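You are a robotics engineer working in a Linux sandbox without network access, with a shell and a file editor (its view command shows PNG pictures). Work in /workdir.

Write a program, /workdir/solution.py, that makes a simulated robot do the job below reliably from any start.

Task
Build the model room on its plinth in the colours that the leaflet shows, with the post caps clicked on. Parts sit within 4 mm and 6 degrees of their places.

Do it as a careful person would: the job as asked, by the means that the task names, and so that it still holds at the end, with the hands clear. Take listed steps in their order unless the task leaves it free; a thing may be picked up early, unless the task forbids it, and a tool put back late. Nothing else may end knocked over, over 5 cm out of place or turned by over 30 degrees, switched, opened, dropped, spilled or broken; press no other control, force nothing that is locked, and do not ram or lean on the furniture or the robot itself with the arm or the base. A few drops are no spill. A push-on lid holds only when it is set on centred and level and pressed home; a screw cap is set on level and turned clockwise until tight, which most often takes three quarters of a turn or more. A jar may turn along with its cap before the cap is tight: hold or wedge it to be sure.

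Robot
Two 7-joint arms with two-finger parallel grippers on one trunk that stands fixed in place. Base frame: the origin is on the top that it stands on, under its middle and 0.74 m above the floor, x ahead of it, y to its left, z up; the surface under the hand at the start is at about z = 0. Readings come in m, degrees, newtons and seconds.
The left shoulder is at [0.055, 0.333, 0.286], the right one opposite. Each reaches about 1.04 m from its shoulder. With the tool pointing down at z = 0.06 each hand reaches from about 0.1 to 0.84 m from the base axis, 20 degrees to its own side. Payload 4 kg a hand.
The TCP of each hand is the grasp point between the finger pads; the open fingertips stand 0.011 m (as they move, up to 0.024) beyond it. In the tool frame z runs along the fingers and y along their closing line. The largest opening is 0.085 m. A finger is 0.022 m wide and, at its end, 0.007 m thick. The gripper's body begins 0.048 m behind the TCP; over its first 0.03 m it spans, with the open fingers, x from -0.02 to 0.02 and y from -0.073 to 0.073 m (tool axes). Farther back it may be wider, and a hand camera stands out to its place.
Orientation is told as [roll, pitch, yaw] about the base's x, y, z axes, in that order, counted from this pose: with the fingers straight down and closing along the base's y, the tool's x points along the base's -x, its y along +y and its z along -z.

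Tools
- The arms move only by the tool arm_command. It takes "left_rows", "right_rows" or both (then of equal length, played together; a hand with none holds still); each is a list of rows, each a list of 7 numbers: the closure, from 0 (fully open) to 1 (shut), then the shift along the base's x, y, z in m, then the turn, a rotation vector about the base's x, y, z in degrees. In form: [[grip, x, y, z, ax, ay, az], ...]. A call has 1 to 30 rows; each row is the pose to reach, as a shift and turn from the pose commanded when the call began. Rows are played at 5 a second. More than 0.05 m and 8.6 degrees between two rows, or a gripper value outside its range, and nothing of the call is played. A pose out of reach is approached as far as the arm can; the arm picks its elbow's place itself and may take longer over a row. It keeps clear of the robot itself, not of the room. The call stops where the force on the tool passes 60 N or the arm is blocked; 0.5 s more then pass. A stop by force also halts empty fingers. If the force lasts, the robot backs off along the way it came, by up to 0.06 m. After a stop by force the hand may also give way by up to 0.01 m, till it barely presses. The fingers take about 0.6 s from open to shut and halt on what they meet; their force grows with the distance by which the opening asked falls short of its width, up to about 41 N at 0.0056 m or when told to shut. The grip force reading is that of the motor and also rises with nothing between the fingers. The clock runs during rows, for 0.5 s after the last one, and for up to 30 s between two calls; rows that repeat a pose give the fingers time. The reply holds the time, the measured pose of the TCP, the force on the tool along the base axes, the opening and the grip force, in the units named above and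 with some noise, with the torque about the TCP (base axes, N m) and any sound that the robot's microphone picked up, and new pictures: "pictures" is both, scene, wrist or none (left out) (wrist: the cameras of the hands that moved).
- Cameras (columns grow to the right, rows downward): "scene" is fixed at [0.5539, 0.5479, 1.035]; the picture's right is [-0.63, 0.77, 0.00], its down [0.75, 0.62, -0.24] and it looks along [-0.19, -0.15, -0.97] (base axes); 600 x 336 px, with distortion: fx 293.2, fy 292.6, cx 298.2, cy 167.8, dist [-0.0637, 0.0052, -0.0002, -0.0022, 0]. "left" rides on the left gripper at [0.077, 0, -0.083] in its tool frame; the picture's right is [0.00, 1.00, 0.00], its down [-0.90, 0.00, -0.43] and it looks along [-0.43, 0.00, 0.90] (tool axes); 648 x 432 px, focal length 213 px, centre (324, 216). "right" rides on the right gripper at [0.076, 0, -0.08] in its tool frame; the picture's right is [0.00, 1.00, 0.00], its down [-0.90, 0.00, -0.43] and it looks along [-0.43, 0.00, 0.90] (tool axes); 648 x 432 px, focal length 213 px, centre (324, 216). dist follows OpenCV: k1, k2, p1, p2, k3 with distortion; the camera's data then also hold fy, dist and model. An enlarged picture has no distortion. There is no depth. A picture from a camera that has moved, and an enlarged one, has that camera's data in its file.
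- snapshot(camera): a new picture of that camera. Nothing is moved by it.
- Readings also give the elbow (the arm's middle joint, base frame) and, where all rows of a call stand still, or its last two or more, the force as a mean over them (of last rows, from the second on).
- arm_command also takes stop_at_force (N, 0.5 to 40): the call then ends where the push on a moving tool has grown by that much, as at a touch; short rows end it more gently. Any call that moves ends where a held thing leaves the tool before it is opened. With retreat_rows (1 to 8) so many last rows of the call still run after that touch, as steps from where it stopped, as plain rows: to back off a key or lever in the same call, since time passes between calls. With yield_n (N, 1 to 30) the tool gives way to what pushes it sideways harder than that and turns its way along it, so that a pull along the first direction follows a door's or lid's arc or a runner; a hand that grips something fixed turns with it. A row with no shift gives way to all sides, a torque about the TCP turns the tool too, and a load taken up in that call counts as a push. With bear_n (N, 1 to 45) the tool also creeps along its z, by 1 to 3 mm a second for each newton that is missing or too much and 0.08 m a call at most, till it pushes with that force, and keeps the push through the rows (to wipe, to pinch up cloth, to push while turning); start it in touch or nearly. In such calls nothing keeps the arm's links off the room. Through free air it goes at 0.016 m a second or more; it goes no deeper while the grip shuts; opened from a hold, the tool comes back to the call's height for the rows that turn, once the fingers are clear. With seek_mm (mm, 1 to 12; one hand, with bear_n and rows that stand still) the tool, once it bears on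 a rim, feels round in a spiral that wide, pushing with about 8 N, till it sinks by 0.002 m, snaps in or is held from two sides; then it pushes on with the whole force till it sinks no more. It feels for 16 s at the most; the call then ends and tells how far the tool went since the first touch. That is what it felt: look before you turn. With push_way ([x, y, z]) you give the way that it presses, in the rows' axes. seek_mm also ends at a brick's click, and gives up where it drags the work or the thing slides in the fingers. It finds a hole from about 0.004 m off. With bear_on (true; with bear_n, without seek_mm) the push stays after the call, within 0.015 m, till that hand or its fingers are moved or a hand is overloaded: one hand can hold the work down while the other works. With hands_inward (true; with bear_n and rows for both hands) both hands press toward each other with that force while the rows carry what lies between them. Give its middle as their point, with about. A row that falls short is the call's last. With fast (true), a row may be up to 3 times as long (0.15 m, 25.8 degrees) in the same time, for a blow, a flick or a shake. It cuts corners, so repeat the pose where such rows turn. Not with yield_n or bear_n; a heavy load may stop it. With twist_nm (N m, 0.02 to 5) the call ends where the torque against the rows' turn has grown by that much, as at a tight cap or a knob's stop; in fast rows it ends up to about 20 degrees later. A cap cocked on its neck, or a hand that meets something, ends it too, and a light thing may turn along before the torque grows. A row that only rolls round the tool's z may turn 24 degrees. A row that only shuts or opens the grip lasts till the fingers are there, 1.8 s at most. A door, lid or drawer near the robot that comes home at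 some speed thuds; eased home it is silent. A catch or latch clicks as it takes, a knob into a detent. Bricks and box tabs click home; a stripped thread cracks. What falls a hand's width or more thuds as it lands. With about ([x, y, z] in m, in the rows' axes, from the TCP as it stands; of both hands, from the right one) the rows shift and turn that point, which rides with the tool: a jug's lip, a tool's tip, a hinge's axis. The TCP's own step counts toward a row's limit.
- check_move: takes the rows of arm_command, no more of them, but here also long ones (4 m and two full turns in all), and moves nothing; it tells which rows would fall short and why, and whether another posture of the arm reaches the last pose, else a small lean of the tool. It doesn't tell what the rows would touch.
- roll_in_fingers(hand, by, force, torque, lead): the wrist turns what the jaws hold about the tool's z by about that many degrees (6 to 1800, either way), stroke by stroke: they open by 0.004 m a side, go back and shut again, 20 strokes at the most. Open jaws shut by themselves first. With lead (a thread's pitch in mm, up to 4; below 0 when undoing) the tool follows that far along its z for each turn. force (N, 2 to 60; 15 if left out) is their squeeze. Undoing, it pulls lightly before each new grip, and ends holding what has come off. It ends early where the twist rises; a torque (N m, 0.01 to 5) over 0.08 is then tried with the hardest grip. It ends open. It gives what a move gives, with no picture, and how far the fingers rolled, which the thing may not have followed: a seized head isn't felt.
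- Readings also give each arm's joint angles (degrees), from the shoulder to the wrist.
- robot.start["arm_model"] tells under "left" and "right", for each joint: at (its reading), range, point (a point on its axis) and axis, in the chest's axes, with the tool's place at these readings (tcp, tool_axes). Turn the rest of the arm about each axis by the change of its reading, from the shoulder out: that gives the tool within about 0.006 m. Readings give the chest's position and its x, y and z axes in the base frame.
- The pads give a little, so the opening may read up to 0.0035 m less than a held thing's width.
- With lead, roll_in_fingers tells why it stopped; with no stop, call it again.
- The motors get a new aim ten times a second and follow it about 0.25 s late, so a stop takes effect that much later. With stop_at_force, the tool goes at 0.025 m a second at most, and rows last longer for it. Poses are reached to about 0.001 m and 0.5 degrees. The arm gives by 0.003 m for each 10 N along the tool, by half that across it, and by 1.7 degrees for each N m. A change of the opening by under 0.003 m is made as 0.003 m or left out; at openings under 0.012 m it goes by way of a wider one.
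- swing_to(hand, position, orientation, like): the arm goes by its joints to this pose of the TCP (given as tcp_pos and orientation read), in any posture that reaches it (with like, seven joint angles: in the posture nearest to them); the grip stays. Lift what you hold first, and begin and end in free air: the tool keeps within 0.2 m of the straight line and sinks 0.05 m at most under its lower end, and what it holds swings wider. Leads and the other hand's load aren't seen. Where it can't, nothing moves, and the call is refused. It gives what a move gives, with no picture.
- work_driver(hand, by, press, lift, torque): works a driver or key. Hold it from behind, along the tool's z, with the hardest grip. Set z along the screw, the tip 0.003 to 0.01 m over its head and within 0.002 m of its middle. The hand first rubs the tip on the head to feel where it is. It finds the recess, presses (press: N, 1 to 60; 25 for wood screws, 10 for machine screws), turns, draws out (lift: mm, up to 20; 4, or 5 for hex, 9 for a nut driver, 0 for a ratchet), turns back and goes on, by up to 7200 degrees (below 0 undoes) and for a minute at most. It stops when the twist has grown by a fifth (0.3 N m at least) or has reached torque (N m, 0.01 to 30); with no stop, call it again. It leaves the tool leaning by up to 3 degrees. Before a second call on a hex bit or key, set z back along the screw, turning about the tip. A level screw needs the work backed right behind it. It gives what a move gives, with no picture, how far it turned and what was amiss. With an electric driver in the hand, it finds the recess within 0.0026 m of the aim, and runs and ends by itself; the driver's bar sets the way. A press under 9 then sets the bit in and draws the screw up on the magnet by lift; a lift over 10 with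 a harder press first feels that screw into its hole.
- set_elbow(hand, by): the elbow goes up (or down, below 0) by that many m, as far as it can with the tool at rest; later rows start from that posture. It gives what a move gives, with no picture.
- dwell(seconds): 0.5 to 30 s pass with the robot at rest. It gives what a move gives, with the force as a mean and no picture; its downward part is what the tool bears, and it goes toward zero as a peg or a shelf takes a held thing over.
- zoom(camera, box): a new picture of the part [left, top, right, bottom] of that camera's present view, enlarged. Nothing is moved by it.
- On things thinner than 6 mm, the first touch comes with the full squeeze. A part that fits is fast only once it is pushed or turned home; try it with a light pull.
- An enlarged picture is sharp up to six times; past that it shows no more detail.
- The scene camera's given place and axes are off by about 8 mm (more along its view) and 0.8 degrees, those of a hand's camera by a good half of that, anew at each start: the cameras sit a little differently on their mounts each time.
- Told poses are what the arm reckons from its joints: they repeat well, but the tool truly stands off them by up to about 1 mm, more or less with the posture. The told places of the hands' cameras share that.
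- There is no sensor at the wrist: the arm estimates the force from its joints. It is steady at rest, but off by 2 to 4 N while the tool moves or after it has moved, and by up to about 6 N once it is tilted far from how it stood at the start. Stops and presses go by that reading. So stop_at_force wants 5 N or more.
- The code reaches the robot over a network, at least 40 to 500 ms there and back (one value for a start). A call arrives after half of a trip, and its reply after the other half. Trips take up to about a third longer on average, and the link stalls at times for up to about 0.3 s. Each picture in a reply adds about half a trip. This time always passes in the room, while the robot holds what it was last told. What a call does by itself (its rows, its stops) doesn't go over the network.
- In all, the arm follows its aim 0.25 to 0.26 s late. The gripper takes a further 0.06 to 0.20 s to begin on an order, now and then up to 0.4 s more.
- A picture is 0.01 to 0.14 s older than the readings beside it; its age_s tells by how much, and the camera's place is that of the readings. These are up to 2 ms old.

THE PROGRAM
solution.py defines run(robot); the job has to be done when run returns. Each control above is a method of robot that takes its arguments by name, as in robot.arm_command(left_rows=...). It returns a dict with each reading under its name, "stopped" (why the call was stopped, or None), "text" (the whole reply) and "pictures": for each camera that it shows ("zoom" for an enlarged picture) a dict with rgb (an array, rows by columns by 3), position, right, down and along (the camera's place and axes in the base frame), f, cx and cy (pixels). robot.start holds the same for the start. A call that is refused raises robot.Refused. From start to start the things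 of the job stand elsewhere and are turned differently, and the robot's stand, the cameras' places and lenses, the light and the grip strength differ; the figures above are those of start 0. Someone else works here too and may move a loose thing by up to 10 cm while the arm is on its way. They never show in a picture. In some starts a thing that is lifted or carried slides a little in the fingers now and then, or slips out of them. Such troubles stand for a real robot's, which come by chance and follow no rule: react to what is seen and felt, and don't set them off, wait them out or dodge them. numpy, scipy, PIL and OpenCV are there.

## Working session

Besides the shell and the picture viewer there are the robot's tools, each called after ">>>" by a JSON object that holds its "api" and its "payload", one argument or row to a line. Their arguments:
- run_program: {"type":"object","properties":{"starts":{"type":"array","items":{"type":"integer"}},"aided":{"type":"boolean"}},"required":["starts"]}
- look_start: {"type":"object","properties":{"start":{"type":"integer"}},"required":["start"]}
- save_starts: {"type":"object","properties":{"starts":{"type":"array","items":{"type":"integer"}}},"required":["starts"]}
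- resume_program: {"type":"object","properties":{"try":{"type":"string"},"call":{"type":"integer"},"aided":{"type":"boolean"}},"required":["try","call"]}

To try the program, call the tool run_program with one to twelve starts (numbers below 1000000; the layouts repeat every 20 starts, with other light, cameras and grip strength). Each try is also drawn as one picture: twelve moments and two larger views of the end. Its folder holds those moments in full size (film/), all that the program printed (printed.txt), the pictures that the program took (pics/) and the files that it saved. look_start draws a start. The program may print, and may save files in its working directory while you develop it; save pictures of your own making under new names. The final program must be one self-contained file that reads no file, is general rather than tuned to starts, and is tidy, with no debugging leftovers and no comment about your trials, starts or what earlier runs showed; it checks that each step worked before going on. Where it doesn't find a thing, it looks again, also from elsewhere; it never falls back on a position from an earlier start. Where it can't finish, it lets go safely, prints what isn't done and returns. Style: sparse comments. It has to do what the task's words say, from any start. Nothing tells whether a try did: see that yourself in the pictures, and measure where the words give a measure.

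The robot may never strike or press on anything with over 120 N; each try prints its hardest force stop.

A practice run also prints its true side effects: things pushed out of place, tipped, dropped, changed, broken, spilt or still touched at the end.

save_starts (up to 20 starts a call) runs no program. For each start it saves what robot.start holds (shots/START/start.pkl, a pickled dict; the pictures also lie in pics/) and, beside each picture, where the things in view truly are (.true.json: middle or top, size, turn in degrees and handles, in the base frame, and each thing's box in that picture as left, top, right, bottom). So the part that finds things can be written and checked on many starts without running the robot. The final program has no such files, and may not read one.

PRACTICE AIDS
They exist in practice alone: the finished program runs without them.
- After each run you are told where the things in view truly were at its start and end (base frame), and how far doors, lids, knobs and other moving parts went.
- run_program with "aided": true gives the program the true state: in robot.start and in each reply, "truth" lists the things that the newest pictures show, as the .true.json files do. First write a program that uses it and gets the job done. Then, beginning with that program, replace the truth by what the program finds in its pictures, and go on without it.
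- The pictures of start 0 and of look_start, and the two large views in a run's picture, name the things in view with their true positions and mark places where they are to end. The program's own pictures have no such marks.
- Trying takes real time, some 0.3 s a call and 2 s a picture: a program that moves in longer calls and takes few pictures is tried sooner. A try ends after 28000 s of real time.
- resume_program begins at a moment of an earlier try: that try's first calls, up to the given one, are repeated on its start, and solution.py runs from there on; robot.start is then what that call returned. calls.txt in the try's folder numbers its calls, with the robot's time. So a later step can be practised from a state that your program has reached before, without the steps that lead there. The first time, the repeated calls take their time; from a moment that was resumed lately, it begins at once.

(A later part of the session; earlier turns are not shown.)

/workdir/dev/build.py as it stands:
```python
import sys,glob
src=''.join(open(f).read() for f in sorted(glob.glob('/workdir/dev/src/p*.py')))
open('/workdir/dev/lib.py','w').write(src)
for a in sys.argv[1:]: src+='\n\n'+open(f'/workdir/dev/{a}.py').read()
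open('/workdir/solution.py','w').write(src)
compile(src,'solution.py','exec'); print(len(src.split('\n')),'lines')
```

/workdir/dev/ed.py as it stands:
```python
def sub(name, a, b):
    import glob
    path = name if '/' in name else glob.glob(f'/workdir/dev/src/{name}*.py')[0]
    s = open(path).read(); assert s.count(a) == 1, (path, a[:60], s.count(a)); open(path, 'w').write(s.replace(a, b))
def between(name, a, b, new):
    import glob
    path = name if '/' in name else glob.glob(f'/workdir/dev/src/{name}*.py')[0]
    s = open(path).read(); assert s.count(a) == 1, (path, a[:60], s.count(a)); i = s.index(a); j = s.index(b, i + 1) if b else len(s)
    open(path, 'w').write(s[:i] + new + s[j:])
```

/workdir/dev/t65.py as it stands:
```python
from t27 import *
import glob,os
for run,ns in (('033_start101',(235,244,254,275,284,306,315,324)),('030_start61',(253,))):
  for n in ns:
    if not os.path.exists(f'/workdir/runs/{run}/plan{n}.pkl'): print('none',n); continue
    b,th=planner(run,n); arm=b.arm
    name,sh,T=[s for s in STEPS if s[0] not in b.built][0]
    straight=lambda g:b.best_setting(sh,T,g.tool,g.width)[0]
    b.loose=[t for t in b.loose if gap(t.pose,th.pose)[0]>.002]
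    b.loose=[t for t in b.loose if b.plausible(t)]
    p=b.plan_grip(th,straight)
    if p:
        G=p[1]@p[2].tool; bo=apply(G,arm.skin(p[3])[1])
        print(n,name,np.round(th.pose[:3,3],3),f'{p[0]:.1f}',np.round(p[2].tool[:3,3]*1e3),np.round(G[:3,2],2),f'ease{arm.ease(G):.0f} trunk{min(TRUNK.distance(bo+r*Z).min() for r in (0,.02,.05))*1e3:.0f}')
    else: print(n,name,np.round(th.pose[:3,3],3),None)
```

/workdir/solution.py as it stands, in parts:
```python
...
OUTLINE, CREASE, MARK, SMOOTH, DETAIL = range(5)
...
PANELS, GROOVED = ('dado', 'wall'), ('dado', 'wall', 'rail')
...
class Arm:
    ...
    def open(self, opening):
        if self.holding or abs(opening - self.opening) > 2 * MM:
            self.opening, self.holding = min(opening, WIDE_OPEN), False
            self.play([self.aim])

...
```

```bash
cd /workdir; cat dev/src/p1*.py dev/src/p2*.py
```

```text
"""Builds the model room: posts, dado panels, dado rails, walls and post caps, in the leaflet's order."""
import collections
import contextlib
import functools
import itertools

import cv2
import numpy as np
from scipy import ndimage
from scipy.spatial import cKDTree
from scipy.spatial.transform import Rotation

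MM = 1e-3
X, Y, Z = np.eye(3)
DOWN = np.diag([-1.0, 1.0, -1.0])


class Trouble(Exception):
    """A step did not work; the caller may look again and retry."""


class Dropped(Trouble):
    """The part is no longer between the fingers."""


class Askew(Trouble):
    """The part is held in a way that is of no use."""


# ---------------------------------------------------------------- geometry

def unit(v):
    return v / (np.linalg.norm(v, axis=-1, keepdims=True) + 1e-12)


def turn(axis, degrees):
    return Rotation.from_rotvec(np.radians(degrees) * unit(np.asarray(axis, float))).as_matrix()


def rotvec(R):
    return np.degrees(Rotation.from_matrix(R).as_rotvec())


def angle(a, b):
    return np.degrees(np.arccos(np.clip(unit(a) @ unit(b), -1, 1)))


def wrap(degrees):
    return (degrees + 180) % 360 - 180


def heading(v):
    return np.degrees(np.arctan2(v[1], v[0]))


def bearing(degrees):
    return turn(Z, degrees) @ X


def swing(a, b):
    """The shortest rotation that takes direction a to b."""
    axis = np.cross(a, b)
    if np.linalg.norm(axis) < 1e-9:
        axis = np.cross(a, X if abs(a[0]) < 0.9 else Y)
    return turn(axis, angle(a, b))


def frame(p=(0, 0, 0), R=None):
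    T = np.eye(4)
    T[:3, 3] = p
    if R is not None:
        T[:3, :3] = R
    return T


def axes(y, z):
    z = unit(z)
    y = unit(y - (y @ z) * z)
    return np.column_stack([np.cross(y, z), y, z])


def inv(T):
    return frame(-T[:3, :3].T @ T[:3, 3], T[:3, :3].T)


def apply(T, points):
    return points @ T[:3, :3].T + T[:3, 3]


def shifted(T, d):
    return frame(T[:3, 3] + d, T[:3, :3])


def turned(T, R, about):
    return frame(about + R @ (T[:3, 3] - about), R @ T[:3, :3])


def gap(A, B):
    return np.linalg.norm(A[:3, 3] - B[:3, 3]), np.linalg.norm(rotvec(A[:3, :3] @ B[:3, :3].T))


def apart(pose, place):
    return np.linalg.norm(pose[:2, 3] - place[:2])


def kept_off(p, axis, radius):
    """The point, moved out to that distance from an upright axis if it is nearer."""
    out = (p - axis) * (1, 1, 0)
    return p + unit(out) * max(0.0, radius - np.linalg.norm(out))


def blend(A, B, t):
    v = rotvec(B[:3, :3] @ A[:3, :3].T)
    return frame(A[:3, 3] + t * (B[:3, 3] - A[:3, 3]), turn(v, t * np.linalg.norm(v)) @ A[:3, :3])


def steps(A, B, length, degrees=8.2):
    n = max(1, int(np.ceil(max(np.divide(gap(A, B), (length, degrees))) - 1e-6)))
    return [blend(A, B, (i + 1) / n) for i in range(n)]


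def tool_down(yaw, pitch=0.0):
    """Tool axes; a positive pitch lifts the camera."""
    return turn(Z, yaw) @ turn(Y, pitch) @ DOWN


CORNERS = np.array(list(itertools.product((-1.0, 1.0), repeat=3)))


class Boxes:
    """Oriented boxes, for clearance and for lines of sight."""

    def __init__(self, centre=(), half=(), R=None):
        self.centre = np.reshape(centre, (-1, 3)).astype(float)
        self.half = np.reshape(half, (-1, 3)).astype(float)
        self.R = np.tile(np.eye(3), (len(self.half), 1, 1)) if R is None else np.reshape(R, (-1, 3, 3))

    @staticmethod
    def spans(*rows):
        """Each row is x0, x1, y0, y1, z0, z1 in mm."""
        a = np.array(rows, float).reshape(-1, 3, 2) * MM
        return Boxes(a.mean(2), np.abs(a[:, :, 1] - a[:, :, 0]) / 2)

    @staticmethod
    def bar(a, b, wide, thick):
        a, b = np.array(a, float) * MM, np.array(b, float) * MM
        return Boxes((a + b) / 2, (wide * MM / 2, thick * MM / 2, np.linalg.norm(b - a) / 2), swing(Z, b - a))

    def __add__(self, other):
        return Boxes(np.vstack([self.centre, other.centre]), np.vstack([self.half, other.half]),
                     np.vstack([self.R, other.R]))

    def at(self, T):
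        return Boxes(apply(T, self.centre), self.half, T[:3, :3] @ self.R)

    def grown(self, by):
        return Boxes(self.centre, self.half + by, self.R)

    def near(self, point, radius):
        keep = self.distances(point[None])[:, 0] < radius
        return Boxes(self.centre[keep], self.half[keep], self.R[keep])

    def corners(self):
        return (CORNERS * self.half[:, None]) @ self.R.transpose(0, 2, 1) + self.centre[:, None]

    def local(self, points):
        return points[None] @ self.R - self.centre[:, None] @ self.R

    def distances(self, points):
        q = np.abs(self.local(points)) - self.half[:, None]
        out = np.maximum(q, 0)
        deepest = np.maximum(np.maximum(q[..., 0], q[..., 1]), q[..., 2])
        return np.sqrt(np.einsum('ijk,ijk->ij', out, out)) + np.minimum(deepest, 0)

    def distance(self, points):
        return self.distances(points).min(0, initial=1.0)

    def hides(self, eye, points, reach=1.0):
        """Whether the ray from the eye meets a box before it is reach times as far as the point."""
        start = self.local(eye[None])
        way = (points - eye)[None] @ self.R + 1e-12
        a, b = (-self.half[:, None] - start) / way, (self.half[:, None] - start) / way
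        low, high = np.minimum(a, b), np.maximum(a, b)
        enter = np.maximum(np.maximum(low[..., 0], low[..., 1]), low[..., 2])
        leave = np.minimum(np.minimum(high[..., 0], high[..., 1]), high[..., 2])
        return ((enter < leave) & (enter < reach) & (leave > 0)).any(0)

    def skin(self, step):
        out = [np.zeros((0, 3))]
        for centre, half, R in zip(self.centre, self.half, self.R):
            ticks = [np.linspace(-1, 1, int(np.ceil(2 * h / step)) + 1) for h in half]
            grid = np.stack(np.meshgrid(*ticks), -1).reshape(-1, 3)
            out.append((grid[np.abs(grid).max(1) > 0.999] * half) @ R.T + centre)
        return np.vstack(out)


# ---------------------------------------------------------------- the kit and the hand (sizes in mm)

OUTLINE, CREASE, MARK, SMOOTH, DETAIL = range(5)


def edge(a, b, face1, face2, sort, step=3.0):
    """Samples along an edge: point, tangent, the normals of its two faces and its sort."""
    a, b = np.array(a, float), np.array(b, float)
    n = max(1, round(np.linalg.norm(b - a) / step))
    return [np.r_[(a + (b - a) * (i + 0.5) / n) * MM, unit(b - a), face1, face2, sort] for i in range(n)]


def prism(outline, z0, z1, sort=OUTLINE, step=3.0, short=1.5):
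    """Edges of an upright prism over an anticlockwise outline."""
    rows, points = [], [np.r_[p, 0.0] for p in outline]
    for a, b, c in zip(points, points[1:] + points[:1], points[2:] + points[:2]):
        side, following = unit(np.cross(b - a, Z)), unit(np.cross(c - b, Z))
        fine = step if np.linalg.norm(b - a) > 30 else short
        rows += edge(a + z1 * Z, b + z1 * Z, side, Z, sort, fine) + edge(a + z0 * Z, b + z0 * Z, side, -Z, sort, fine)
        if np.cross(side, following)[2] > 0:
            rows += edge(b + z0 * Z, b + z1 * Z, side, following, sort, step if z1 - z0 > 30 else 2.0)
    return rows


def lathe(profile, sort=OUTLINE, n=48, sharp=9):
    """Edges of a turned body; the profile lists (radius, height) from the bottom up, the first few of them sharp."""
    profile = np.array(profile, float)
    normals = [np.array([0.0, -1.0])] + [unit(np.array([b[1] - a[1], a[0] - b[0]])) for a, b in zip(profile, profile[1:])]
    normals.append(np.array([0.0, 1.0]))
    rows = []
    for k in range(n):
        before, here, middle, after = (turn(Z, 360 * (k + d) / n) for d in (-0.5, 0, 0.5, 1))
        for i, (r, z) in enumerate(profile):
            below, above = (np.array([m[0], 0, m[1]]) for m in normals[i:i + 2])
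            p = np.array([r, 0, z])
            rows += edge(here @ p, after @ p, middle @ below, middle @ above, sort if i < sharp else SMOOTH, 99)
            if i + 1 < len(profile):
                q = np.array([profile[i + 1, 0], 0, profile[i + 1, 1]])
                rows += edge(here @ p, here @ q, before @ above, middle @ above, SMOOTH if sort == OUTLINE else -1, 2.0)
    return [r for r in rows if r[12] >= 0]


def rectangle(x0, x1, y0, y1):
    return [(x0, y0), (x1, y0), (x1, y1), (x0, y1)]


def patch(outline, z, step):
    """The border of a flat patch that is not of the part's colour."""
    rows, points = [], [np.r_[p, z] for p in outline]
    for a, b in zip(points, points[1:] + points[:1]):
        rows += edge(a, b, -unit(np.cross(b - a, Z)), Z, MARK, step)
    return rows


class Shape:
    def __init__(self, kind, colour, size, boxes, edges, flips):
        self.kind, self.colour, self.size, self.boxes = kind, colour, np.array(size) * MM, boxes
        self.edges = np.array(edges)
        self.flips = [frame(R=R) for R in flips]
        self.skin = boxes.skin(6 * MM)


def panel_shape(kind, colour, height, picture):
    h = height / 2
    edges, face = np.array(prism(rectangle(-65, 65, -3, 3), -h, h, short=0.5)), np.array(patch(picture, 3, 3.0))
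    if kind == 'dado':
        edges[(edges[:, 2] < face[:, 1].max()) & (np.abs(edges[:, 4]) < 0.5), 12] = DETAIL
        face = face[face[:, 7] < -0.5]
    for R in (turn(X, 90), turn(Z, 180) @ turn(X, 90)):
        edges = np.vstack([edges, np.c_[(face[:, :12].reshape(-1, 4, 3) @ R.T).reshape(-1, 12), face[:, 12]]])
    return Shape(kind, colour, (130, 6, height), Boxes.spans((-65, 65, -3, 3, -h, h)), edges, [np.eye(3), turn(Z, 180)])


def post_shape():
    side = [(11, -11), (11, -3.5), (6, -3.5), (6, 3.5), (11, 3.5)]
    section = [tuple((turn(Z, 90 * k) @ np.r_[p, 0])[:2]) for k in range(4) for p in side]
    bars = [(3.5 * i, 11 * i, 3.5 * j, 11 * j, -63, 62) for i in (-1, 1) for j in (-1, 1)]
    boxes = Boxes.spans(*bars, (-6, 6, -6, 6, -63, 62), (-2.8, 2.8, -2.8, 2.8, 62, 71), (-6.7, 6.7, -6.7, 6.7, -81, -63))
    edges = prism(section, -63, 62, step=5.0) + lathe([(4, 63), (4, 70), (3, 71)], DETAIL, 24)
    edges += prism(rectangle(-6.7, 6.7, -6.7, 6.7), -80.7, -63, DETAIL)
    return Shape('post', 'white', (22, 22, 126), boxes, edges, [turn(Z, 90 * k) for k in range(4)])


def peg_shape():
    return Shape('peg', 'wood', (8, 8, 8), Boxes.spans((-2.8, 2.8, -2.8, 2.8, 0, 8)), lathe([(4, 0), (4, 7), (3, 8)], n=36), [])


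def rail_shape():
    """A bar with rounded edges, and a sharp tongue at each end."""
    edges = [row for row in prism(rectangle(-65, 65, -3, 3), -7, 7, step=2.0, short=0.5) if abs(row[0]) > 60 * MM]
    half = np.array([60.0, 6.0, 7.0])
    for along, (i, j) in enumerate(((1, 2), (0, 2), (0, 1))):
        for si, sj in itertools.product((-1, 1), repeat=2):
            way, u, v = np.eye(3)[along], si * np.eye(3)[i], sj * np.eye(3)[j]
            for face, other in ((u, v), (v, u)):
                middle, reach = (u + v) * half - 1.2 * other, way * (half - 1.5)
                rows = edge(middle - reach, middle + reach, face, unit(u + v), SMOOTH, 3.0 if along == 0 else 1.5)
                edges += [row for row in rows if along != 1 or abs(row[1]) > 3 * MM]
    return Shape('rail', 'white', (130, 12, 14), Boxes.spans((-59.3, 59.3, -5.5, 5.5, -6.5, 6.5), (-65, 65, -3, 3, -7, 7)),
                 edges, [np.eye(3), turn(Z, 180), turn(X, 180), turn(Y, 180)])


def cap_shape():
    boxes = sum((Boxes.spans((-11.5, 11.5, -3.1, 3.1, -8.5, 4)).at(frame(R=turn(Z, a))) for a in range(0, 180, 30)),
                Boxes.spans((-3, 3, -3, 3, 4, 8)))
    edges = lathe([(11.2, -8.5), (12, -7.7), (12, 3.7), (5, 7.7), (1.5, 8.5)], sharp=3)
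    return Shape('cap', 'gold', (24, 24, 17), boxes, edges, [turn(Z, a) for a in range(0, 360, 15)])


def plinth_shape():
    edges = prism(BASE, 0, 22, step=5.0) + patch(FLOOR, 22, 5.0)
    for x, y in SOCKETS:
        edges += patch(rectangle(x - 7, x + 7, y - 7, y + 7), 22, 2.0)
    return Shape('plinth', 'white', (190, 190, 22), Boxes.spans((-95, 95, -95, 95, 0, 22)), edges, [np.eye(3)])


SOCKETS = [(-72, 72), (72, 72), (-72, -72)]
BASE, FLOOR = rectangle(-95, 95, -95, 95), rectangle(-61, 87, -87, 61)
DECK, POST_TOP, TENON = 22 * MM, 148 * MM, 18 * MM
PLINTH, POST, PEG, RAIL, CAP = plinth_shape(), post_shape(), peg_shape(), rail_shape(), cap_shape()
SKIRTING, WINDOW = rectangle(-65, 65, -21, -15), rectangle(-29, 29, -30, 23)
CLOCK = [14.3 * bearing(a)[:2] + (0, 5.7) for a in range(0, 360, 15)]
BLUE, GREEN = (panel_shape('dado', colour, 42, SKIRTING) for colour in ('blue', 'green'))
PINK = panel_shape('wall', 'pink', 68, CLOCK)
YELLOW, GREY = (panel_shape('wall', colour, 68, WINDOW) for colour in ('yellow', 'grey'))
PANELS, GROOVED = ('dado', 'wall'), ('dado', 'wall', 'rail')
PARTS = [POST, RAIL, CAP, BLUE, GREEN, PINK, YELLOW, GREY]


def left_wall(z):
    return frame(np.array([-72, 0, z]) * MM, turn(Z, 90))


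def right_wall(z):
    return frame(np.array([0, 72, z]) * MM)


# The leaflet's steps: what goes where, in the plinth's frame.
STEPS = ([(f'post {i + 1}', POST, frame(np.array([x, y, 85]) * MM)) for i, (x, y) in enumerate(SOCKETS)]
         + [('blue dado panel', BLUE, left_wall(43)), ('green dado panel', GREEN, right_wall(43)),
            ('left dado rail', RAIL, left_wall(71)), ('right dado rail', RAIL, right_wall(71)),
            ('pink clock wall', PINK, left_wall(112)), ('yellow window wall', YELLOW, right_wall(112))]
         + [(f'post cap {i + 1}', CAP, frame(np.array([x, y, 156.5]) * MM)) for i, (x, y) in enumerate(SOCKETS)])

WIDE_OPEN = 0.085


def fingertip(opening):
    """How far the fingertips stand beyond the TCP."""
    return 0.024 + 0.0572 * (np.sqrt(1 - (opening / 0.1144 - 0.096) ** 2) - 0.995)


def finger_boxes(opening):
    w, tip = opening / 2 / MM, fingertip(opening) / MM
    boxes = Boxes()
    for s in (-1, 1):
        boxes += Boxes.spans((-11, 11, s * w, s * (w + 7), tip - 37.5, tip),
                             (-9, 9, s * (w + 7), s * (w + 13), tip - 42, tip - 6))
    return boxes


def palm_boxes(opening):
    w, tip = opening / 2 / MM, fingertip(opening) / MM
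    boxes = Boxes.spans((-10, 10, -22, 22, -68, -53), (-20, 20, -42, 42, -95, -68))
    for s in (-1, 1):
        knuckle = (0, s * (58 + w * 0.24), -68 - w * 0.5)
        boxes += Boxes.spans((-14, 14, s * (w + 3), s * (w + 28), tip - 55, tip - 40))
        boxes += Boxes.bar((0, s * (w + 9), tip - 54), (0, s * 14, -88), 38, 12)
        boxes += Boxes.bar((0, s * (w + 24), tip - 44), knuckle, 28, 13)
    return boxes


def wrist_boxes():
    drums = Boxes.spans((-37, 37, -16, 16, -200, -92), (-43, 43, -18, 18, -355, -200))
    boxes = Boxes.spans((-59, -34, -19, 19, -127, -84), (36, 80, -46, 46, -172, -138), (34, 70, -6, 6, -126, -100))
    return sum((drums.at(frame(R=turn(Z, a))) for a in range(0, 180, 45)), boxes)


CAMERA_HOUSING = Boxes.spans((-16, 16, -14, 14, -30, 0))
TRUNK = Boxes.spans((-15, 15, -15, 15, 0, 250), (-112, 62, -25, 25, 65, 112), (-46, 46, -46, 46, 0, 65))  # its foot
```

```bash
cd /workdir && cat dev/src/p3*.py
```

```text
# ---------------------------------------------------------------- pictures

def told_pose(picture):
    U, _, V = np.linalg.svd(np.column_stack([picture[k] for k in ('right', 'down', 'along')]))
    return frame(picture['position'], U @ V)


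class Camera:
    """A camera, with what has been learnt of its true place and its colour cast."""

    def __init__(self, picture, tool=np.eye(4)):
        self.mount = inv(tool) @ told_pose(picture)
        self.f, self.centre = picture['f'], np.array([picture['cx'], picture['cy']])
        self.size = np.array(picture['rgb'].shape[1::-1])
        self.error, self.balance = np.eye(4), np.ones(3, np.float32)

    def frame_box(self, tool, points):
        """The part of the picture, at most six times enlarged, that holds the points."""
        q = apply(inv(tool @ self.mount @ self.error), points)
        pixels = np.clip(self.centre + self.f * q[:, :2] / np.maximum(q[:, 2:], 0.01), 0, self.size)
        low, high = pixels.min(0), pixels.max(0)
        size = 6 * np.ceil(np.clip(((high - low) / self.size).max(), 1 / 6, 1) * self.size[0] / 6) * self.size / self.size[0]
        corner = np.clip((low + high - size) / 2, 0, self.size - size).astype(int)
        return [int(v) for v in (*corner, *np.round(corner + size))]


def ramp(v, zero, one):
    return np.clip((v - zero) / (one - zero), 0, 1)


def sample(image, pixels):
    at = pixels.astype(np.float32).reshape(-1, 1, 2)
    parts = [cv2.remap(image, at[i:i + 30000], None, cv2.INTER_LINEAR, borderMode=cv2.BORDER_REPLICATE)
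             for i in range(0, len(at), 30000)]
    return np.concatenate(parts or [np.zeros((0, 1) + image.shape[2:])]).reshape(pixels.shape[:-1] + image.shape[2:])


class View:
    def __init__(self, picture, camera, hand=None):
        self.camera, self.hand = camera, hand or Boxes()
        self.told, self.rgb = told_pose(picture), np.asarray(picture['rgb'])
        self.f = np.array([picture['f'], picture.get('fy', picture['f'])])
        self.centre = np.array([picture['cx'], picture['cy']]) - 0.5
        self.size = np.array(self.rgb.shape[1::-1])
        self.lens = list(picture['dist']) if picture.get('dist') is not None else None
        self.maps = {}

    @property
    def pose(self):
        return self.told @ self.camera.error

    @property
    def eye(self):
        return self.pose[:3, 3]

    def project(self, points, margin=1):
        """The pixels of the points, and whether they lie in the picture."""
        q = apply(inv(self.pose), points)
        flat = q[..., :2] / np.maximum(q[..., 2:], 1e-3)
        inside = q[..., 2] > 0.02
        if self.lens:
            r2 = (flat ** 2).sum(-1, keepdims=True)
            inside &= r2[..., 0] < 2.5
            flat = flat * (1 + self.lens[0] * r2 + self.lens[1] * r2 ** 2)
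        pixels = self.centre + self.f * flat
        return pixels, inside & np.all((pixels >= margin) & (pixels <= self.size - 1 - margin), -1)

    def smooth(self):
        if 'rgb' not in self.maps:
            rgb = cv2.GaussianBlur(self.rgb.astype(np.float32), (0, 0), 0.8) * self.camera.balance
            red = rgb[..., 0][tint(rgb, 'wood') > 0.5]
            exposure = np.clip(np.percentile(red, 70) / 170, 0.7, 1.3) if len(red) > 5000 else 1
            self.maps['rgb'] = rgb / np.float32(exposure)
        return self.maps['rgb']

    def tint(self, colour):
        """How much each pixel looks like that colour, from 0 to 1."""
        if colour not in self.maps:
            self.maps[colour] = tint(self.smooth(), colour).astype(np.float32)
        return self.maps[colour]

    def cover(self, boxes):
        """The pixels that the boxes cover."""
        mask = np.zeros(self.rgb.shape[:2], np.uint8)
        for corners in boxes.corners():
            pixels = np.clip(self.project(corners)[0], -1e4, 1e4)
            if (apply(inv(self.pose), corners)[:, 2] > 0).all():
                cv2.fillConvexPoly(mask, cv2.convexHull(pixels.round().astype(np.int32)), 1)
        return mask > 0


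# Lowest and highest hue, their tolerance, lowest and highest saturation.
HUES = {'pink': (-12, 12, 9, 0.21, 0.55), 'green': (105, 158, 16, 0.21, 0.6), 'blue': (208, 238, 9, 0.34, 0.8),
        'grey': (205, 235, 12, 0.14, 0.24), 'wood': (24, 40, 4, 0.24, 0.6), 'table': (33.5, 40, 2, 0.2, 0.52),
        'tray': (24, 31.8, 2, 0.3, 0.65)}


def tint(rgb, colour):
    hue, saturation, value = cv2.split(cv2.cvtColor(rgb, cv2.COLOR_RGB2HSV))
    hue = (hue + 60) % 360 - 60

    def band(low, high, soft):
        return ramp(hue, low - soft, low) * ramp(hue, high + soft, high)

    if colour == 'white':
        warmth = (rgb[..., 0] - rgb[..., 2]) / (value + 1)
        pale = ramp(saturation + 0.001 * np.minimum(value, 190), 0.385, 0.305)
        return pale * ramp(value + 600 * np.clip(warmth, -0.1, 0.13), 115, 150)
    if colour in ('gold', 'yellow'):
        rich = ramp(saturation + 0.03 * (hue - 30), 0.68, 0.82) * ramp(value, 30, 55)
        shine = np.maximum(ramp(saturation, 0.3, 0.42), ramp(value, 190, 220) * (colour == 'gold'))
        return rich * shine * band(27 if colour == 'gold' else 40, 60, 5)
    low, high, soft, faint, strong = HUES[colour]
    return (band(low, high, soft) * ramp(saturation, faint - 0.08, faint) * ramp(saturation, strong + 0.08, strong)
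            * ramp(value, 14, 26))


def share_seen(views, colour, points, screens):
    """For each point, the share of the views that see it in which it has the colour."""
    yes, seen = 0, 0
    for view in views:
        pixels, inside = view.project(points)
        clear = inside * sample((~view.cover(screens + view.hand.grown(2 * MM))).astype(np.float32), pixels)
        yes, seen = yes + clear * sample(view.tint(colour), pixels), seen + clear
    return yes / (seen + 0.05)


def balance_on_plinth(views, plinth):
    points = apply(plinth, np.array([p for t in range(-55, 56, 5) for p in ((t, 78, 22), (-78, t, 22))]) * MM)
    seen = [sample(view.rgb, pixels[inside]) for view in views for pixels, inside in [view.project(points)]]
    white = np.median(np.vstack(seen), 0)
    views[0].camera.balance = (white.mean() / white).astype(np.float32)
    for view in views:
        view.maps.clear()


# ---------------------------------------------------------------- fitting a shape to pictures

BLUR = 0.2 * MM  # how much larger or smaller than it is a part may look


def visible_edges(shape, pose, view, screens):
    """Edge samples in sight: own point, pixel, outward normal, gain per metre of shift, and whether the colour ends."""
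    eye = apply(inv(pose), view.eye)
    point, tangent, face1, face2, sort = np.split(shape.edges, [3, 6, 9, 12], 1)
    sort, sight = sort[:, 0], unit(eye - point)
    lit1, lit2 = (sight * face1).sum(1), (sight * face2).sum(1)
    rim = (lit1 > 0) != (lit2 > 0)
    keep = np.where(sort == MARK, lit2 > 0.2, rim | ((sort != SMOOTH) & (np.minimum(lit1, lit2) > (0.03 if shape.kind in PANELS else 0.1))))
    keep &= np.abs((sight * tangent).sum(1)) < 0.95
    keep &= view.project(apply(pose, point), 4)[1]
    point, tangent, sight, sort, rim = point[keep], tangent[keep], sight[keep], sort[keep], rim[keep]
    across = unit(np.cross(tangent, sight))
    outward = np.where((sort == MARK)[:, None], face1[keep], face1[keep] + face2[keep])
    across *= np.where((across * outward).sum(1) < 0, -1, 1)[:, None]
    body, others = shape.boxes.grown(-0.4 * MM), (screens + view.hand.grown(1.5 * MM)).at(inv(pose))
    keep = ~body.hides(eye, point) & ~others.hides(eye, point + 1.5 * MM * sight)
    ends = (sort == MARK) | (rim & (sort != DETAIL) & ~body.hides(eye, point + 1.5 * MM * across, np.inf))
    point, tangent, across, ends = point[keep], tangent[keep], across[keep], ends[keep]
    pixel, ahead, beside = (view.project(apply(pose, point + 1e-4 * d))[0] for d in (0 * tangent, tangent, across))
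    normal = unit((ahead - pixel)[:, ::-1] * (1, -1))
    gain = ((beside - pixel) * normal).sum(1) / 1e-4
    return point, across, pixel, normal * np.sign(gain)[:, None], np.abs(gain), ends


def match_edges(shape, pose, view, screens, reach):
    """For each edge sample in sight, how far off the picture's best edge lies and how good it is."""
    point, across, pixel, normal, gain, ends = visible_edges(shape, pose, view, screens)
    steps = np.arange(-15, 16)
    stride = np.maximum(reach * gain / 11, 0.5)
    line = pixel[:, None] + (stride[:, None] * steps)[..., None] * normal[:, None]
    rgb, like = sample(view.smooth(), line), sample(view.tint(shape.colour), line)
    slope = np.linalg.norm(rgb[:, 2:] - rgb[:, :-2], axis=2)[:, 2:-2] / np.minimum(2 * stride, 3)[:, None]
    slope /= rgb.mean(2)[:, 3:-3] + 60
    inner = (like[:, :-6] + like[:, 1:-5]) / 2
    outer = (like[:, 6:] + like[:, 5:-1]) / 2
    offsets = stride[:, None] * steps[3:-3]
    merit = slope / (slope + 0.08) * np.where(ends[:, None], 0.25 + 0.75 * np.clip(inner - outer, -0.2, 1), 0.5 * np.maximum(inner, outer) + 0.1)
    peak = np.zeros_like(merit, bool)
    peak[:, 1:-1] = (slope[:, 1:-1] >= slope[:, :-2]) & (slope[:, 1:-1] > slope[:, 2:])
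    nearness = np.exp(-0.5 * (offsets / np.maximum(0.7 * reach * gain, 1.5)[:, None]) ** 2)
    best = np.clip((merit * peak * nearness).argmax(1), 1, merit.shape[1] - 2)
    rows = np.arange(len(best))
    before, here, after = (slope[rows, best + k] for k in (-1, 0, 1))
    shift = offsets[rows, best] + stride * np.clip(0.5 * (before - after) / (before - 2 * here + after - 1e-9), -0.5, 0.5)
    return point, across, shift / gain, (merit * peak)[rows, best].clip(0), np.hypot(0.25 * MM, 0.5 / gain), ends


def surface(shape, pose, views, screens):
    """The share of the shape, where it is in sight, that has its colour, and how much it looks like metal there."""
    points, likes, lights = apply(pose, shape.skin[::1 if shape is CAP else 3] * 0.9), [], []
    for view in views:
        pixels, inside = view.project(points)
        pixels = pixels[inside & ~(screens + view.hand).hides(view.eye, points)]
        likes.append(sample(view.tint(shape.colour), pixels))
        lights.append(sample(view.smooth(), pixels)[:, 1])
    likes, lights = np.concatenate(likes), np.concatenate(lights)
    dim, usual, bright = np.percentile(np.r_[lights[likes > 0.8], 128], (8, 50, 92))
    return likes.sum() / (len(likes) + 2), ramp(1 - dim / bright, 0.1, 0.3) * (0.5 + 0.5 * ramp(usual, 122, 104))


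def cap_faces(pose, views, screens):
    """Over 1 where the underside shows the bore; under 1 where it does not, or where the top shows a hole."""
    votes = []
    for view in views:
        side = np.sign((view.eye - pose[:3, 3]) @ pose[:3, 2])
        rings = apply(pose, np.array([[r * bearing(a) + 8 * side * Z for a in range(0, 360, 20)] for r in (2, 3.3, 7.5, 9)]) * MM)
        pixels, inside = view.project(rings)
        hidden = (screens + view.hand).hides(view.eye, rings.reshape(-1, 3))
        if inside.all() and not hidden.any() and angle(view.eye - pose[:3, 3], side * pose[:3, 2]) < 68:
            light = sample(view.smooth(), pixels)[..., 1] + 1
            middle = np.percentile(light[:2], 15) / np.percentile(light[2:], 30)
            votes.append(1 - 0.5 * ramp(middle, 0.6, 0.35) if side > 0 else 0.7 + 0.5 * ramp(middle, 0.85, 0.6))
    return np.mean(votes) if votes else 1.0


def skirting(pose, views, screens):
    """Over 1 where a dado panel shows white along its foot, under 1 where it shows something else there."""
    whites = [[0.67]]
    for view in views:
        side = np.sign((view.eye - pose[:3, 3]) @ pose[:3, 1])
        strip = apply(pose, np.array([(x, 3 * side, -18) for x in range(-56, 57, 8)]) * MM)
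        pixels, inside = view.project(strip)
        if angle(view.eye - pose[:3, 3], side * pose[:3, 1]) < 65:
            whites.append(sample(view.tint('white'), pixels[inside & ~(screens + view.hand).hides(view.eye, strip)]))
    return 0.8 + 0.3 * np.concatenate(whites).mean()


def twist(T):
    return np.r_[T[:3, 3], np.radians(rotvec(T[:3, :3]))]


def untwist(v):
    return frame(v[:3], Rotation.from_rotvec(v[3:]).as_matrix())


def leeway(shift, degrees):
    """How far a pose may be off, along and about its own axes."""
    return np.r_[np.broadcast_to(shift, 3) * MM, np.radians(np.broadcast_to(degrees, 3))]


class Fit:
    """A shape's pose as the edges in the views show it; with a camera, that camera's error is found as well."""

    def __init__(self, shape, guess, views, spread, screens=None, reach=(10, 7, 5, 3, 2, 1.2, 1.2), camera=None, pivot=0 * Z):
        self.shape, self.pose, screens = shape, guess, screens or Boxes()
        prior = np.eye(13)
        prior[:3, 3:6] = np.cross(np.eye(3), pivot).T
        prior /= np.r_[spread, leeway(6, 0.8) if camera else np.full(6, 1e-7), BLUR][:, None]
        prior = prior.T @ prior
        for r in reach:
            found = [match_edges(shape, self.pose, view, screens, r * MM) for view in views]
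            point, across, shift, merit, noise, ends = map(np.concatenate, zip(*found))
            J = np.c_[across, np.cross(point, across), np.zeros((len(point), 6)), ends]
            if camera:
                J[:, 6:12] = np.vstack([self.camera_rows(view, *f[:2]) for view, f in zip(views, found)])
            off = np.r_[twist(inv(guess) @ self.pose), twist(camera.error) if camera else np.zeros(6), 0]
            step = np.zeros(13)
            for scale in (1, 0.6, 0.35, 0.25):
                miss = (shift - J @ step) / np.maximum(scale * r * MM, 1.3 * noise)
                weight = merit * np.where(ends, 1, 0.5) / (1 + miss ** 2) ** 2 / (4 * noise ** 2 + (0.5 * r * MM) ** 2)
                step = np.linalg.solve(J.T @ (J * weight[:, None]) + prior, J.T @ (weight * shift) - prior @ off)
            self.pose = self.pose @ untwist(step[:6])
            if camera:
                camera.error = camera.error @ untwist(step[6:12])
        hit = ramp(merit, 0.04, 0.25) * np.exp(-0.5 * ((shift - J @ step) / (2 * noise)) ** 2)
        self.count = int(ends.sum())
        self.score = hit[ends].sum() / (self.count + 5)
        self.match = self.score + 0.3 * hit[~ends].sum() / ((~ends).sum() + 5)
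        fill, metal = surface(shape, self.pose, views, screens)
        self.quality = self.match * ramp(fill, 0.15, 0.6)
        if shape is CAP:
            self.quality *= metal * cap_faces(self.pose, views, screens)
        elif shape.kind == 'dado' and self.pose[2, 2] < 0.7:
            self.quality *= skirting(self.pose, views, screens)

    def camera_rows(self, view, point, across):
        T = inv(view.pose) @ self.pose
        q, g = apply(T, point), across @ T[:3, :3].T
        return -np.hstack([g, np.cross(q, g)])


# ---------------------------------------------------------------- finding the plinth

def plinth_pattern(yaw, cell):
    ticks = np.arange(-0.145, 0.1451, cell / 2)
    x, y = np.moveaxis(np.stack(np.meshgrid(ticks, ticks, indexing='ij'), -1) @ turn(Z, yaw)[:2, :2] / MM, -1, 0)
    white = (np.maximum(abs(x), abs(y)) < 95) & (np.maximum(abs(x - 13), abs(y + 13)) > 74)
    for sx, sy in SOCKETS:
        white &= np.maximum(abs(x - sx), abs(y - sy)) > 7
    near = np.maximum(abs(x), abs(y)) < 112
    pattern = cv2.GaussianBlur(white.astype(np.float32), (0, 0), 1.5)[::2, ::2]
    return pattern, near[::2, ::2].astype(np.float32)


def plinth_guesses(view, cell=0.005):
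    """Poses where the view shows a white border round a wooden floor, with how well, best first."""
    xs, ys = np.arange(-0.1, 0.9, cell), np.arange(-1.0, 1.0, cell)
    grid = np.stack(np.meshgrid(xs, ys, [DECK], indexing='ij'), -1)[:, :, 0]
    pixels, inside = view.project(grid)
    seen = (inside & ~np.array([view.hand.hides(view.eye, row) for row in grid])).astype(np.float32)
    rgb = sample(view.smooth(), pixels) + 10
    pale = (rgb.min(-1) / rgb.max(-1) * ramp(rgb.min(-1), 50, 130)).astype(np.float32) * seen
    best, best_yaw = 0, 0
    for yaw in range(0, 360, 6):
        pattern, near = plinth_pattern(yaw, cell)
        n, p, pp, a, aa, ap = (cv2.filter2D(image, -1, kernel * near, borderType=cv2.BORDER_CONSTANT) for image, kernel in (
            (seen, 1), (seen, pattern), (seen, pattern ** 2), (pale, 1), (pale ** 2, 1), (pale, pattern)))
        n = np.maximum(n, 1)
        match = (ap - a * p / n) / np.sqrt((np.maximum(aa - a * a / n, 0) + 0.002 * n) * (np.maximum(pp - p * p / n, 0) + 1))
        match *= np.sqrt(n / near.sum())
        best, best_yaw = np.maximum(best, match), np.where(match > best, yaw, best_yaw)
    peaks = np.argwhere((best == ndimage.maximum_filter(best, 21)) & (best > 0.4))
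    return sorted(((float(best[i, j]), frame((xs[i], ys[j], 0), turn(Z, best_yaw[i, j]))) for i, j in peaks), key=lambda g: -g[0])


# ---------------------------------------------------------------- finding the parts

VOXEL = 4 * MM


class Hull:
    """For each colour, how far the views agree that a cell over the table has it."""

    def __init__(self, views, colours, centre, radius, known):
        self.origin = np.r_[centre[:2] - radius, VOXEL / 2]
        size = (round(2 * radius / VOXEL),) * 2 + (45,)
        self.seen = np.zeros(size, np.float32)
        self.yes = {colour: np.zeros(size, np.float32) for colour in colours}
        for view in views:
            clear = ~view.cover(view.hand.grown(3 * MM) + known.grown(1.5 * MM))
            layers = [(self.seen, clear.astype(np.float32))] + [(self.yes[c], clear * view.tint(c)) for c in colours]
            first = apply(inv(view.pose), self.origin + VOXEL * np.moveaxis(np.indices((1, *size[1:]))[:, 0], 0, -1))
            for i in range(size[0]):
                q = first + i * VOXEL * view.pose[0, :3]
                pixels = (view.centre + view.f * q[..., :2] / np.maximum(q[..., 2:], 1e-4)).astype(np.float32)
                for total, image in layers:
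                    total[i] += cv2.remap(image, pixels, None, cv2.INTER_LINEAR)

    def cells(self, colour):
        lead = self.yes[colour] - 0.8 * (self.seen - self.yes[colour])
        return self.origin + VOXEL * np.argwhere((lead > 0.9) & (lead > 0.72 * ndimage.maximum_filter(lead, 9)))

    def bars(self):
        """Middles and directions of white bars as long as a post or a rail, best first."""
        share = ndimage.gaussian_filter((self.yes['white'] / (self.seen + 0.5)) ** 2, 0.6)
        bulk = ndimage.uniform_filter(share, (13, 13, 5))
        index = np.argwhere((share > 0.3) & (share - bulk > 0.1) & (share > 0.8 * ndimage.maximum_filter(share, 3)))
        share = np.pad(share, 26)
        strides = np.array(share.strides) // share.itemsize
        start, best, best_way = (index + 26) @ strides, np.zeros(len(index)), np.zeros((len(index), 3))

        def mean(offsets, power=1.0):
            steps = np.round(offsets / VOXEL).astype(int) @ strides
            return np.mean([share.flat[start + k] ** power for k in steps], 0) ** (1 / power)

        for tilt in range(0, 91, 10):
            for yaw in np.linspace(0, 360, max(1, int(40 * np.sin(np.radians(tilt)))), endpoint=False):
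                u, v, way = (turn(Z, yaw) @ turn(Y, tilt)).T
                line = np.linspace(-0.052, 0.052, 9)[:, None] * way
                flank = np.maximum(*(mean(np.vstack([line[::2] + 0.024 * w, line[::2] - 0.024 * w])) for w in (u, v)))
                merit = mean(line, 0.5) - flank - 0.3 * mean(np.outer((-0.088, -0.076, 0.076, 0.088), way))
                best_way[merit > best], best = way, np.maximum(merit, best)
        found, points = [], self.origin + VOXEL * index
        while len(found) < 12 and best.max(initial=0) > 0.12:
            middle, way = points[best.argmax()], best_way[best.argmax()]
            found.append((middle, way))
            along = np.clip((points - middle) @ way, -0.065, 0.065)
            best[np.linalg.norm(points - middle - along[:, None] * way, axis=1) < 0.022] = 0
        return found


def clusters(points, link):
    if not len(points):
        return []
    index = np.round((points - points.min(0)) / VOXEL).astype(int)
    filled = np.zeros(index.max(0) + 1, bool)
    filled[tuple(index.T)] = True
    labels = ndimage.label(ndimage.maximum_filter(filled, link), np.ones((3, 3, 3)))[0][tuple(index.T)]
    return sorted((points[labels == k] for k in np.unique(labels)), key=len, reverse=True)


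def main_axes(points):
    return np.linalg.svd(points - points.mean(0), full_matrices=False)[2]


def bar_guesses(shape, middle, way):
    if shape is RAIL:
        R = axes(np.cross(Z, way), np.cross(way, np.cross(Z, way)))
        return [frame(middle, R @ turn(X, roll)) for roll in (0, 90)] if abs(way[2]) < 0.8 else []
    if abs(way[2]) > 0.9:
        return [frame(np.r_[middle[:2], 0.09], turn(Z, yaw)) for yaw in (0, 30, 60)]
    return [frame(middle, axes(np.cross(Z, way), sign * way)) for sign in (1, -1)]


def panel_guesses(shape, cloud):
    along, across, _ = main_axes(cloud)
    if not 0.07 < np.ptp(cloud @ along) < 0.19:
        return []
    guesses, level = [], unit(along * (1, 1, 0))
    leaning = [(level, turn(level, lean) @ Z) for lean in (0, -45, 45, -90, 90)]
    for x, z in leaning + [(along, across), (along, -across)]:
        R = axes(np.cross(z, x), z)
        low, middle, high = np.percentile(cloud @ R, (2, 50, 98), axis=0)
        if z[2] > 0.9:
            guesses.append(frame(R @ ((low[0] + high[0]) / 2, middle[1], high[2] - shape.size[2] / 2), R))
        elif z[2] > -0.5:
            depths = cloud @ R[:, 1]
            widest = max(depths[::5], key=lambda depth: np.count_nonzero(np.abs(depths - depth) < VOXEL))
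            guesses.append(frame(R @ ((low[0] + high[0]) / 2, widest, (low[2] + high[2]) / 2), R))
    return guesses


def cap_guesses(middle):
    leaning = [turn(bearing(a), tilt) for tilt, step in ((30, 90), (90, 60), (145, 90), (180, 360)) for a in range(0, 360, step)]
    return [frame(middle, R) for R in [np.eye(3)] + leaning]


def candidates(hull, shapes):
    """For each thing that may be one of these parts, the shapes and poses that it may have."""
    found = []
    white = [shape for shape in shapes if shape.colour == 'white']
    if white:
        found += [[(shape, T) for shape in white for T in bar_guesses(shape, *bar)] for bar in hull.bars()]
    for shape in shapes:
        if shape is CAP:
            clouds = [c for c in clusters(hull.cells('gold'), 1) if len(c) > 8 and np.ptp(c[:, :2], axis=0).max() < 0.07]
            found += [[(CAP, frame(np.maximum(c.mean(0), (-9, -9, 0.009))))] for c in clouds[:12]]
        elif shape not in white:
            clouds = [c for c in clusters(hull.cells(shape.colour), 3)[:4] if len(c) > 30]
            found += [[(shape, T) for T in panel_guesses(shape, c)] for c in clouds]
    return [guesses for guesses in found if guesses]


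def best_fit(guesses, views, screens, spread=leeway(12, 15)):
    return max((Fit(shape, T, views, spread, screens) for shape, T in guesses), key=lambda fit: fit.quality)
```

```bash
cd /workdir && python3 dev/build.py && python3 - <<'EOF'
import ast,re,collections
src=open('/workdir/solution.py').read(); t=ast.parse(src)
words=collections.Counter(re.findall(r'[A-Za-z_]\w*',src))
names=set()
for n in ast.walk(t):
    if isinstance(n,(ast.FunctionDef,ast.ClassDef)): names.add(n.name)
    if isinstance(n,ast.Name) and isinstance(n.ctx,ast.Store): names.add(n.id)
    if isinstance(n,ast.Attribute) and isinstance(n.ctx,ast.Store): names.add(n.attr)
    if isinstance(n,ast.arg): names.add(n.arg)
print([n for n in names if words[n]<2], max(map(len,src.splitlines())))
EOF
python3 dev/build.py debug && cp solution.py dev/sol_036.py
```

```text
2064 lines
['run', 'CREASE', '__add__'] 145
2197 lines
```

```bash
cd /workdir/dev && python3 - <<'EOF'
from ed import *
sub('p2','OUTLINE, CREASE, MARK, SMOOTH, DETAIL = range(5)','OUTLINE, MARK, SMOOTH, DETAIL = range(4)')
sub('p3',"""    keep = np.where(sort == MARK, lit2 > 0.2, rim | ((sort != SMOOTH) & (np.minimum(lit1, lit2) > (0.03 if shape.kind in PANELS else 0.1))))
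""","""    crease = (sort != SMOOTH) & (np.minimum(lit1, lit2) > (0.03 if shape.kind in PANELS else 0.1))
    keep = np.where(sort == MARK, lit2 > 0.2, rim | crease)
""")
sub('p3',"""    merit = slope / (slope + 0.08) * np.where(ends[:, None], 0.25 + 0.75 * np.clip(inner - outer, -0.2, 1), 0.5 * np.maximum(inner, outer) + 0.1)
""","""    fitting = np.where(ends[:, None], 0.25 + 0.75 * np.clip(inner - outer, -0.2, 1), 0.5 * np.maximum(inner, outer) + 0.1)
    merit = slope / (slope + 0.08) * fitting
""")
EOF
cd .. && python3 dev/build.py && awk 'length>134{print FILENAME": "FNR": "length}' solution.py; (cd dev && timeout 500 python3 t65.py | head -3); python3 dev/build.py debug && cp solution.py dev/sol_036.py
```

```text
2066 lines
solution.py: 1611: 135
solution.py: 1742: 136
235 left dado rail [0.055 0.159 0.015] 5.9 [ 6.  0. 24.] [-0.    0.34 -0.94] ease4 trunk9
244 left dado rail [0.056 0.159 0.015] 6.0 [ 6.  0. 24.] [-0.    0.34 -0.94] ease4 trunk9
254 left dado rail [0.01  0.159 0.015] 5.7 [ 6.  0. 24.] [-0.    0.34 -0.94] ease6 trunk9
2199 lines
```

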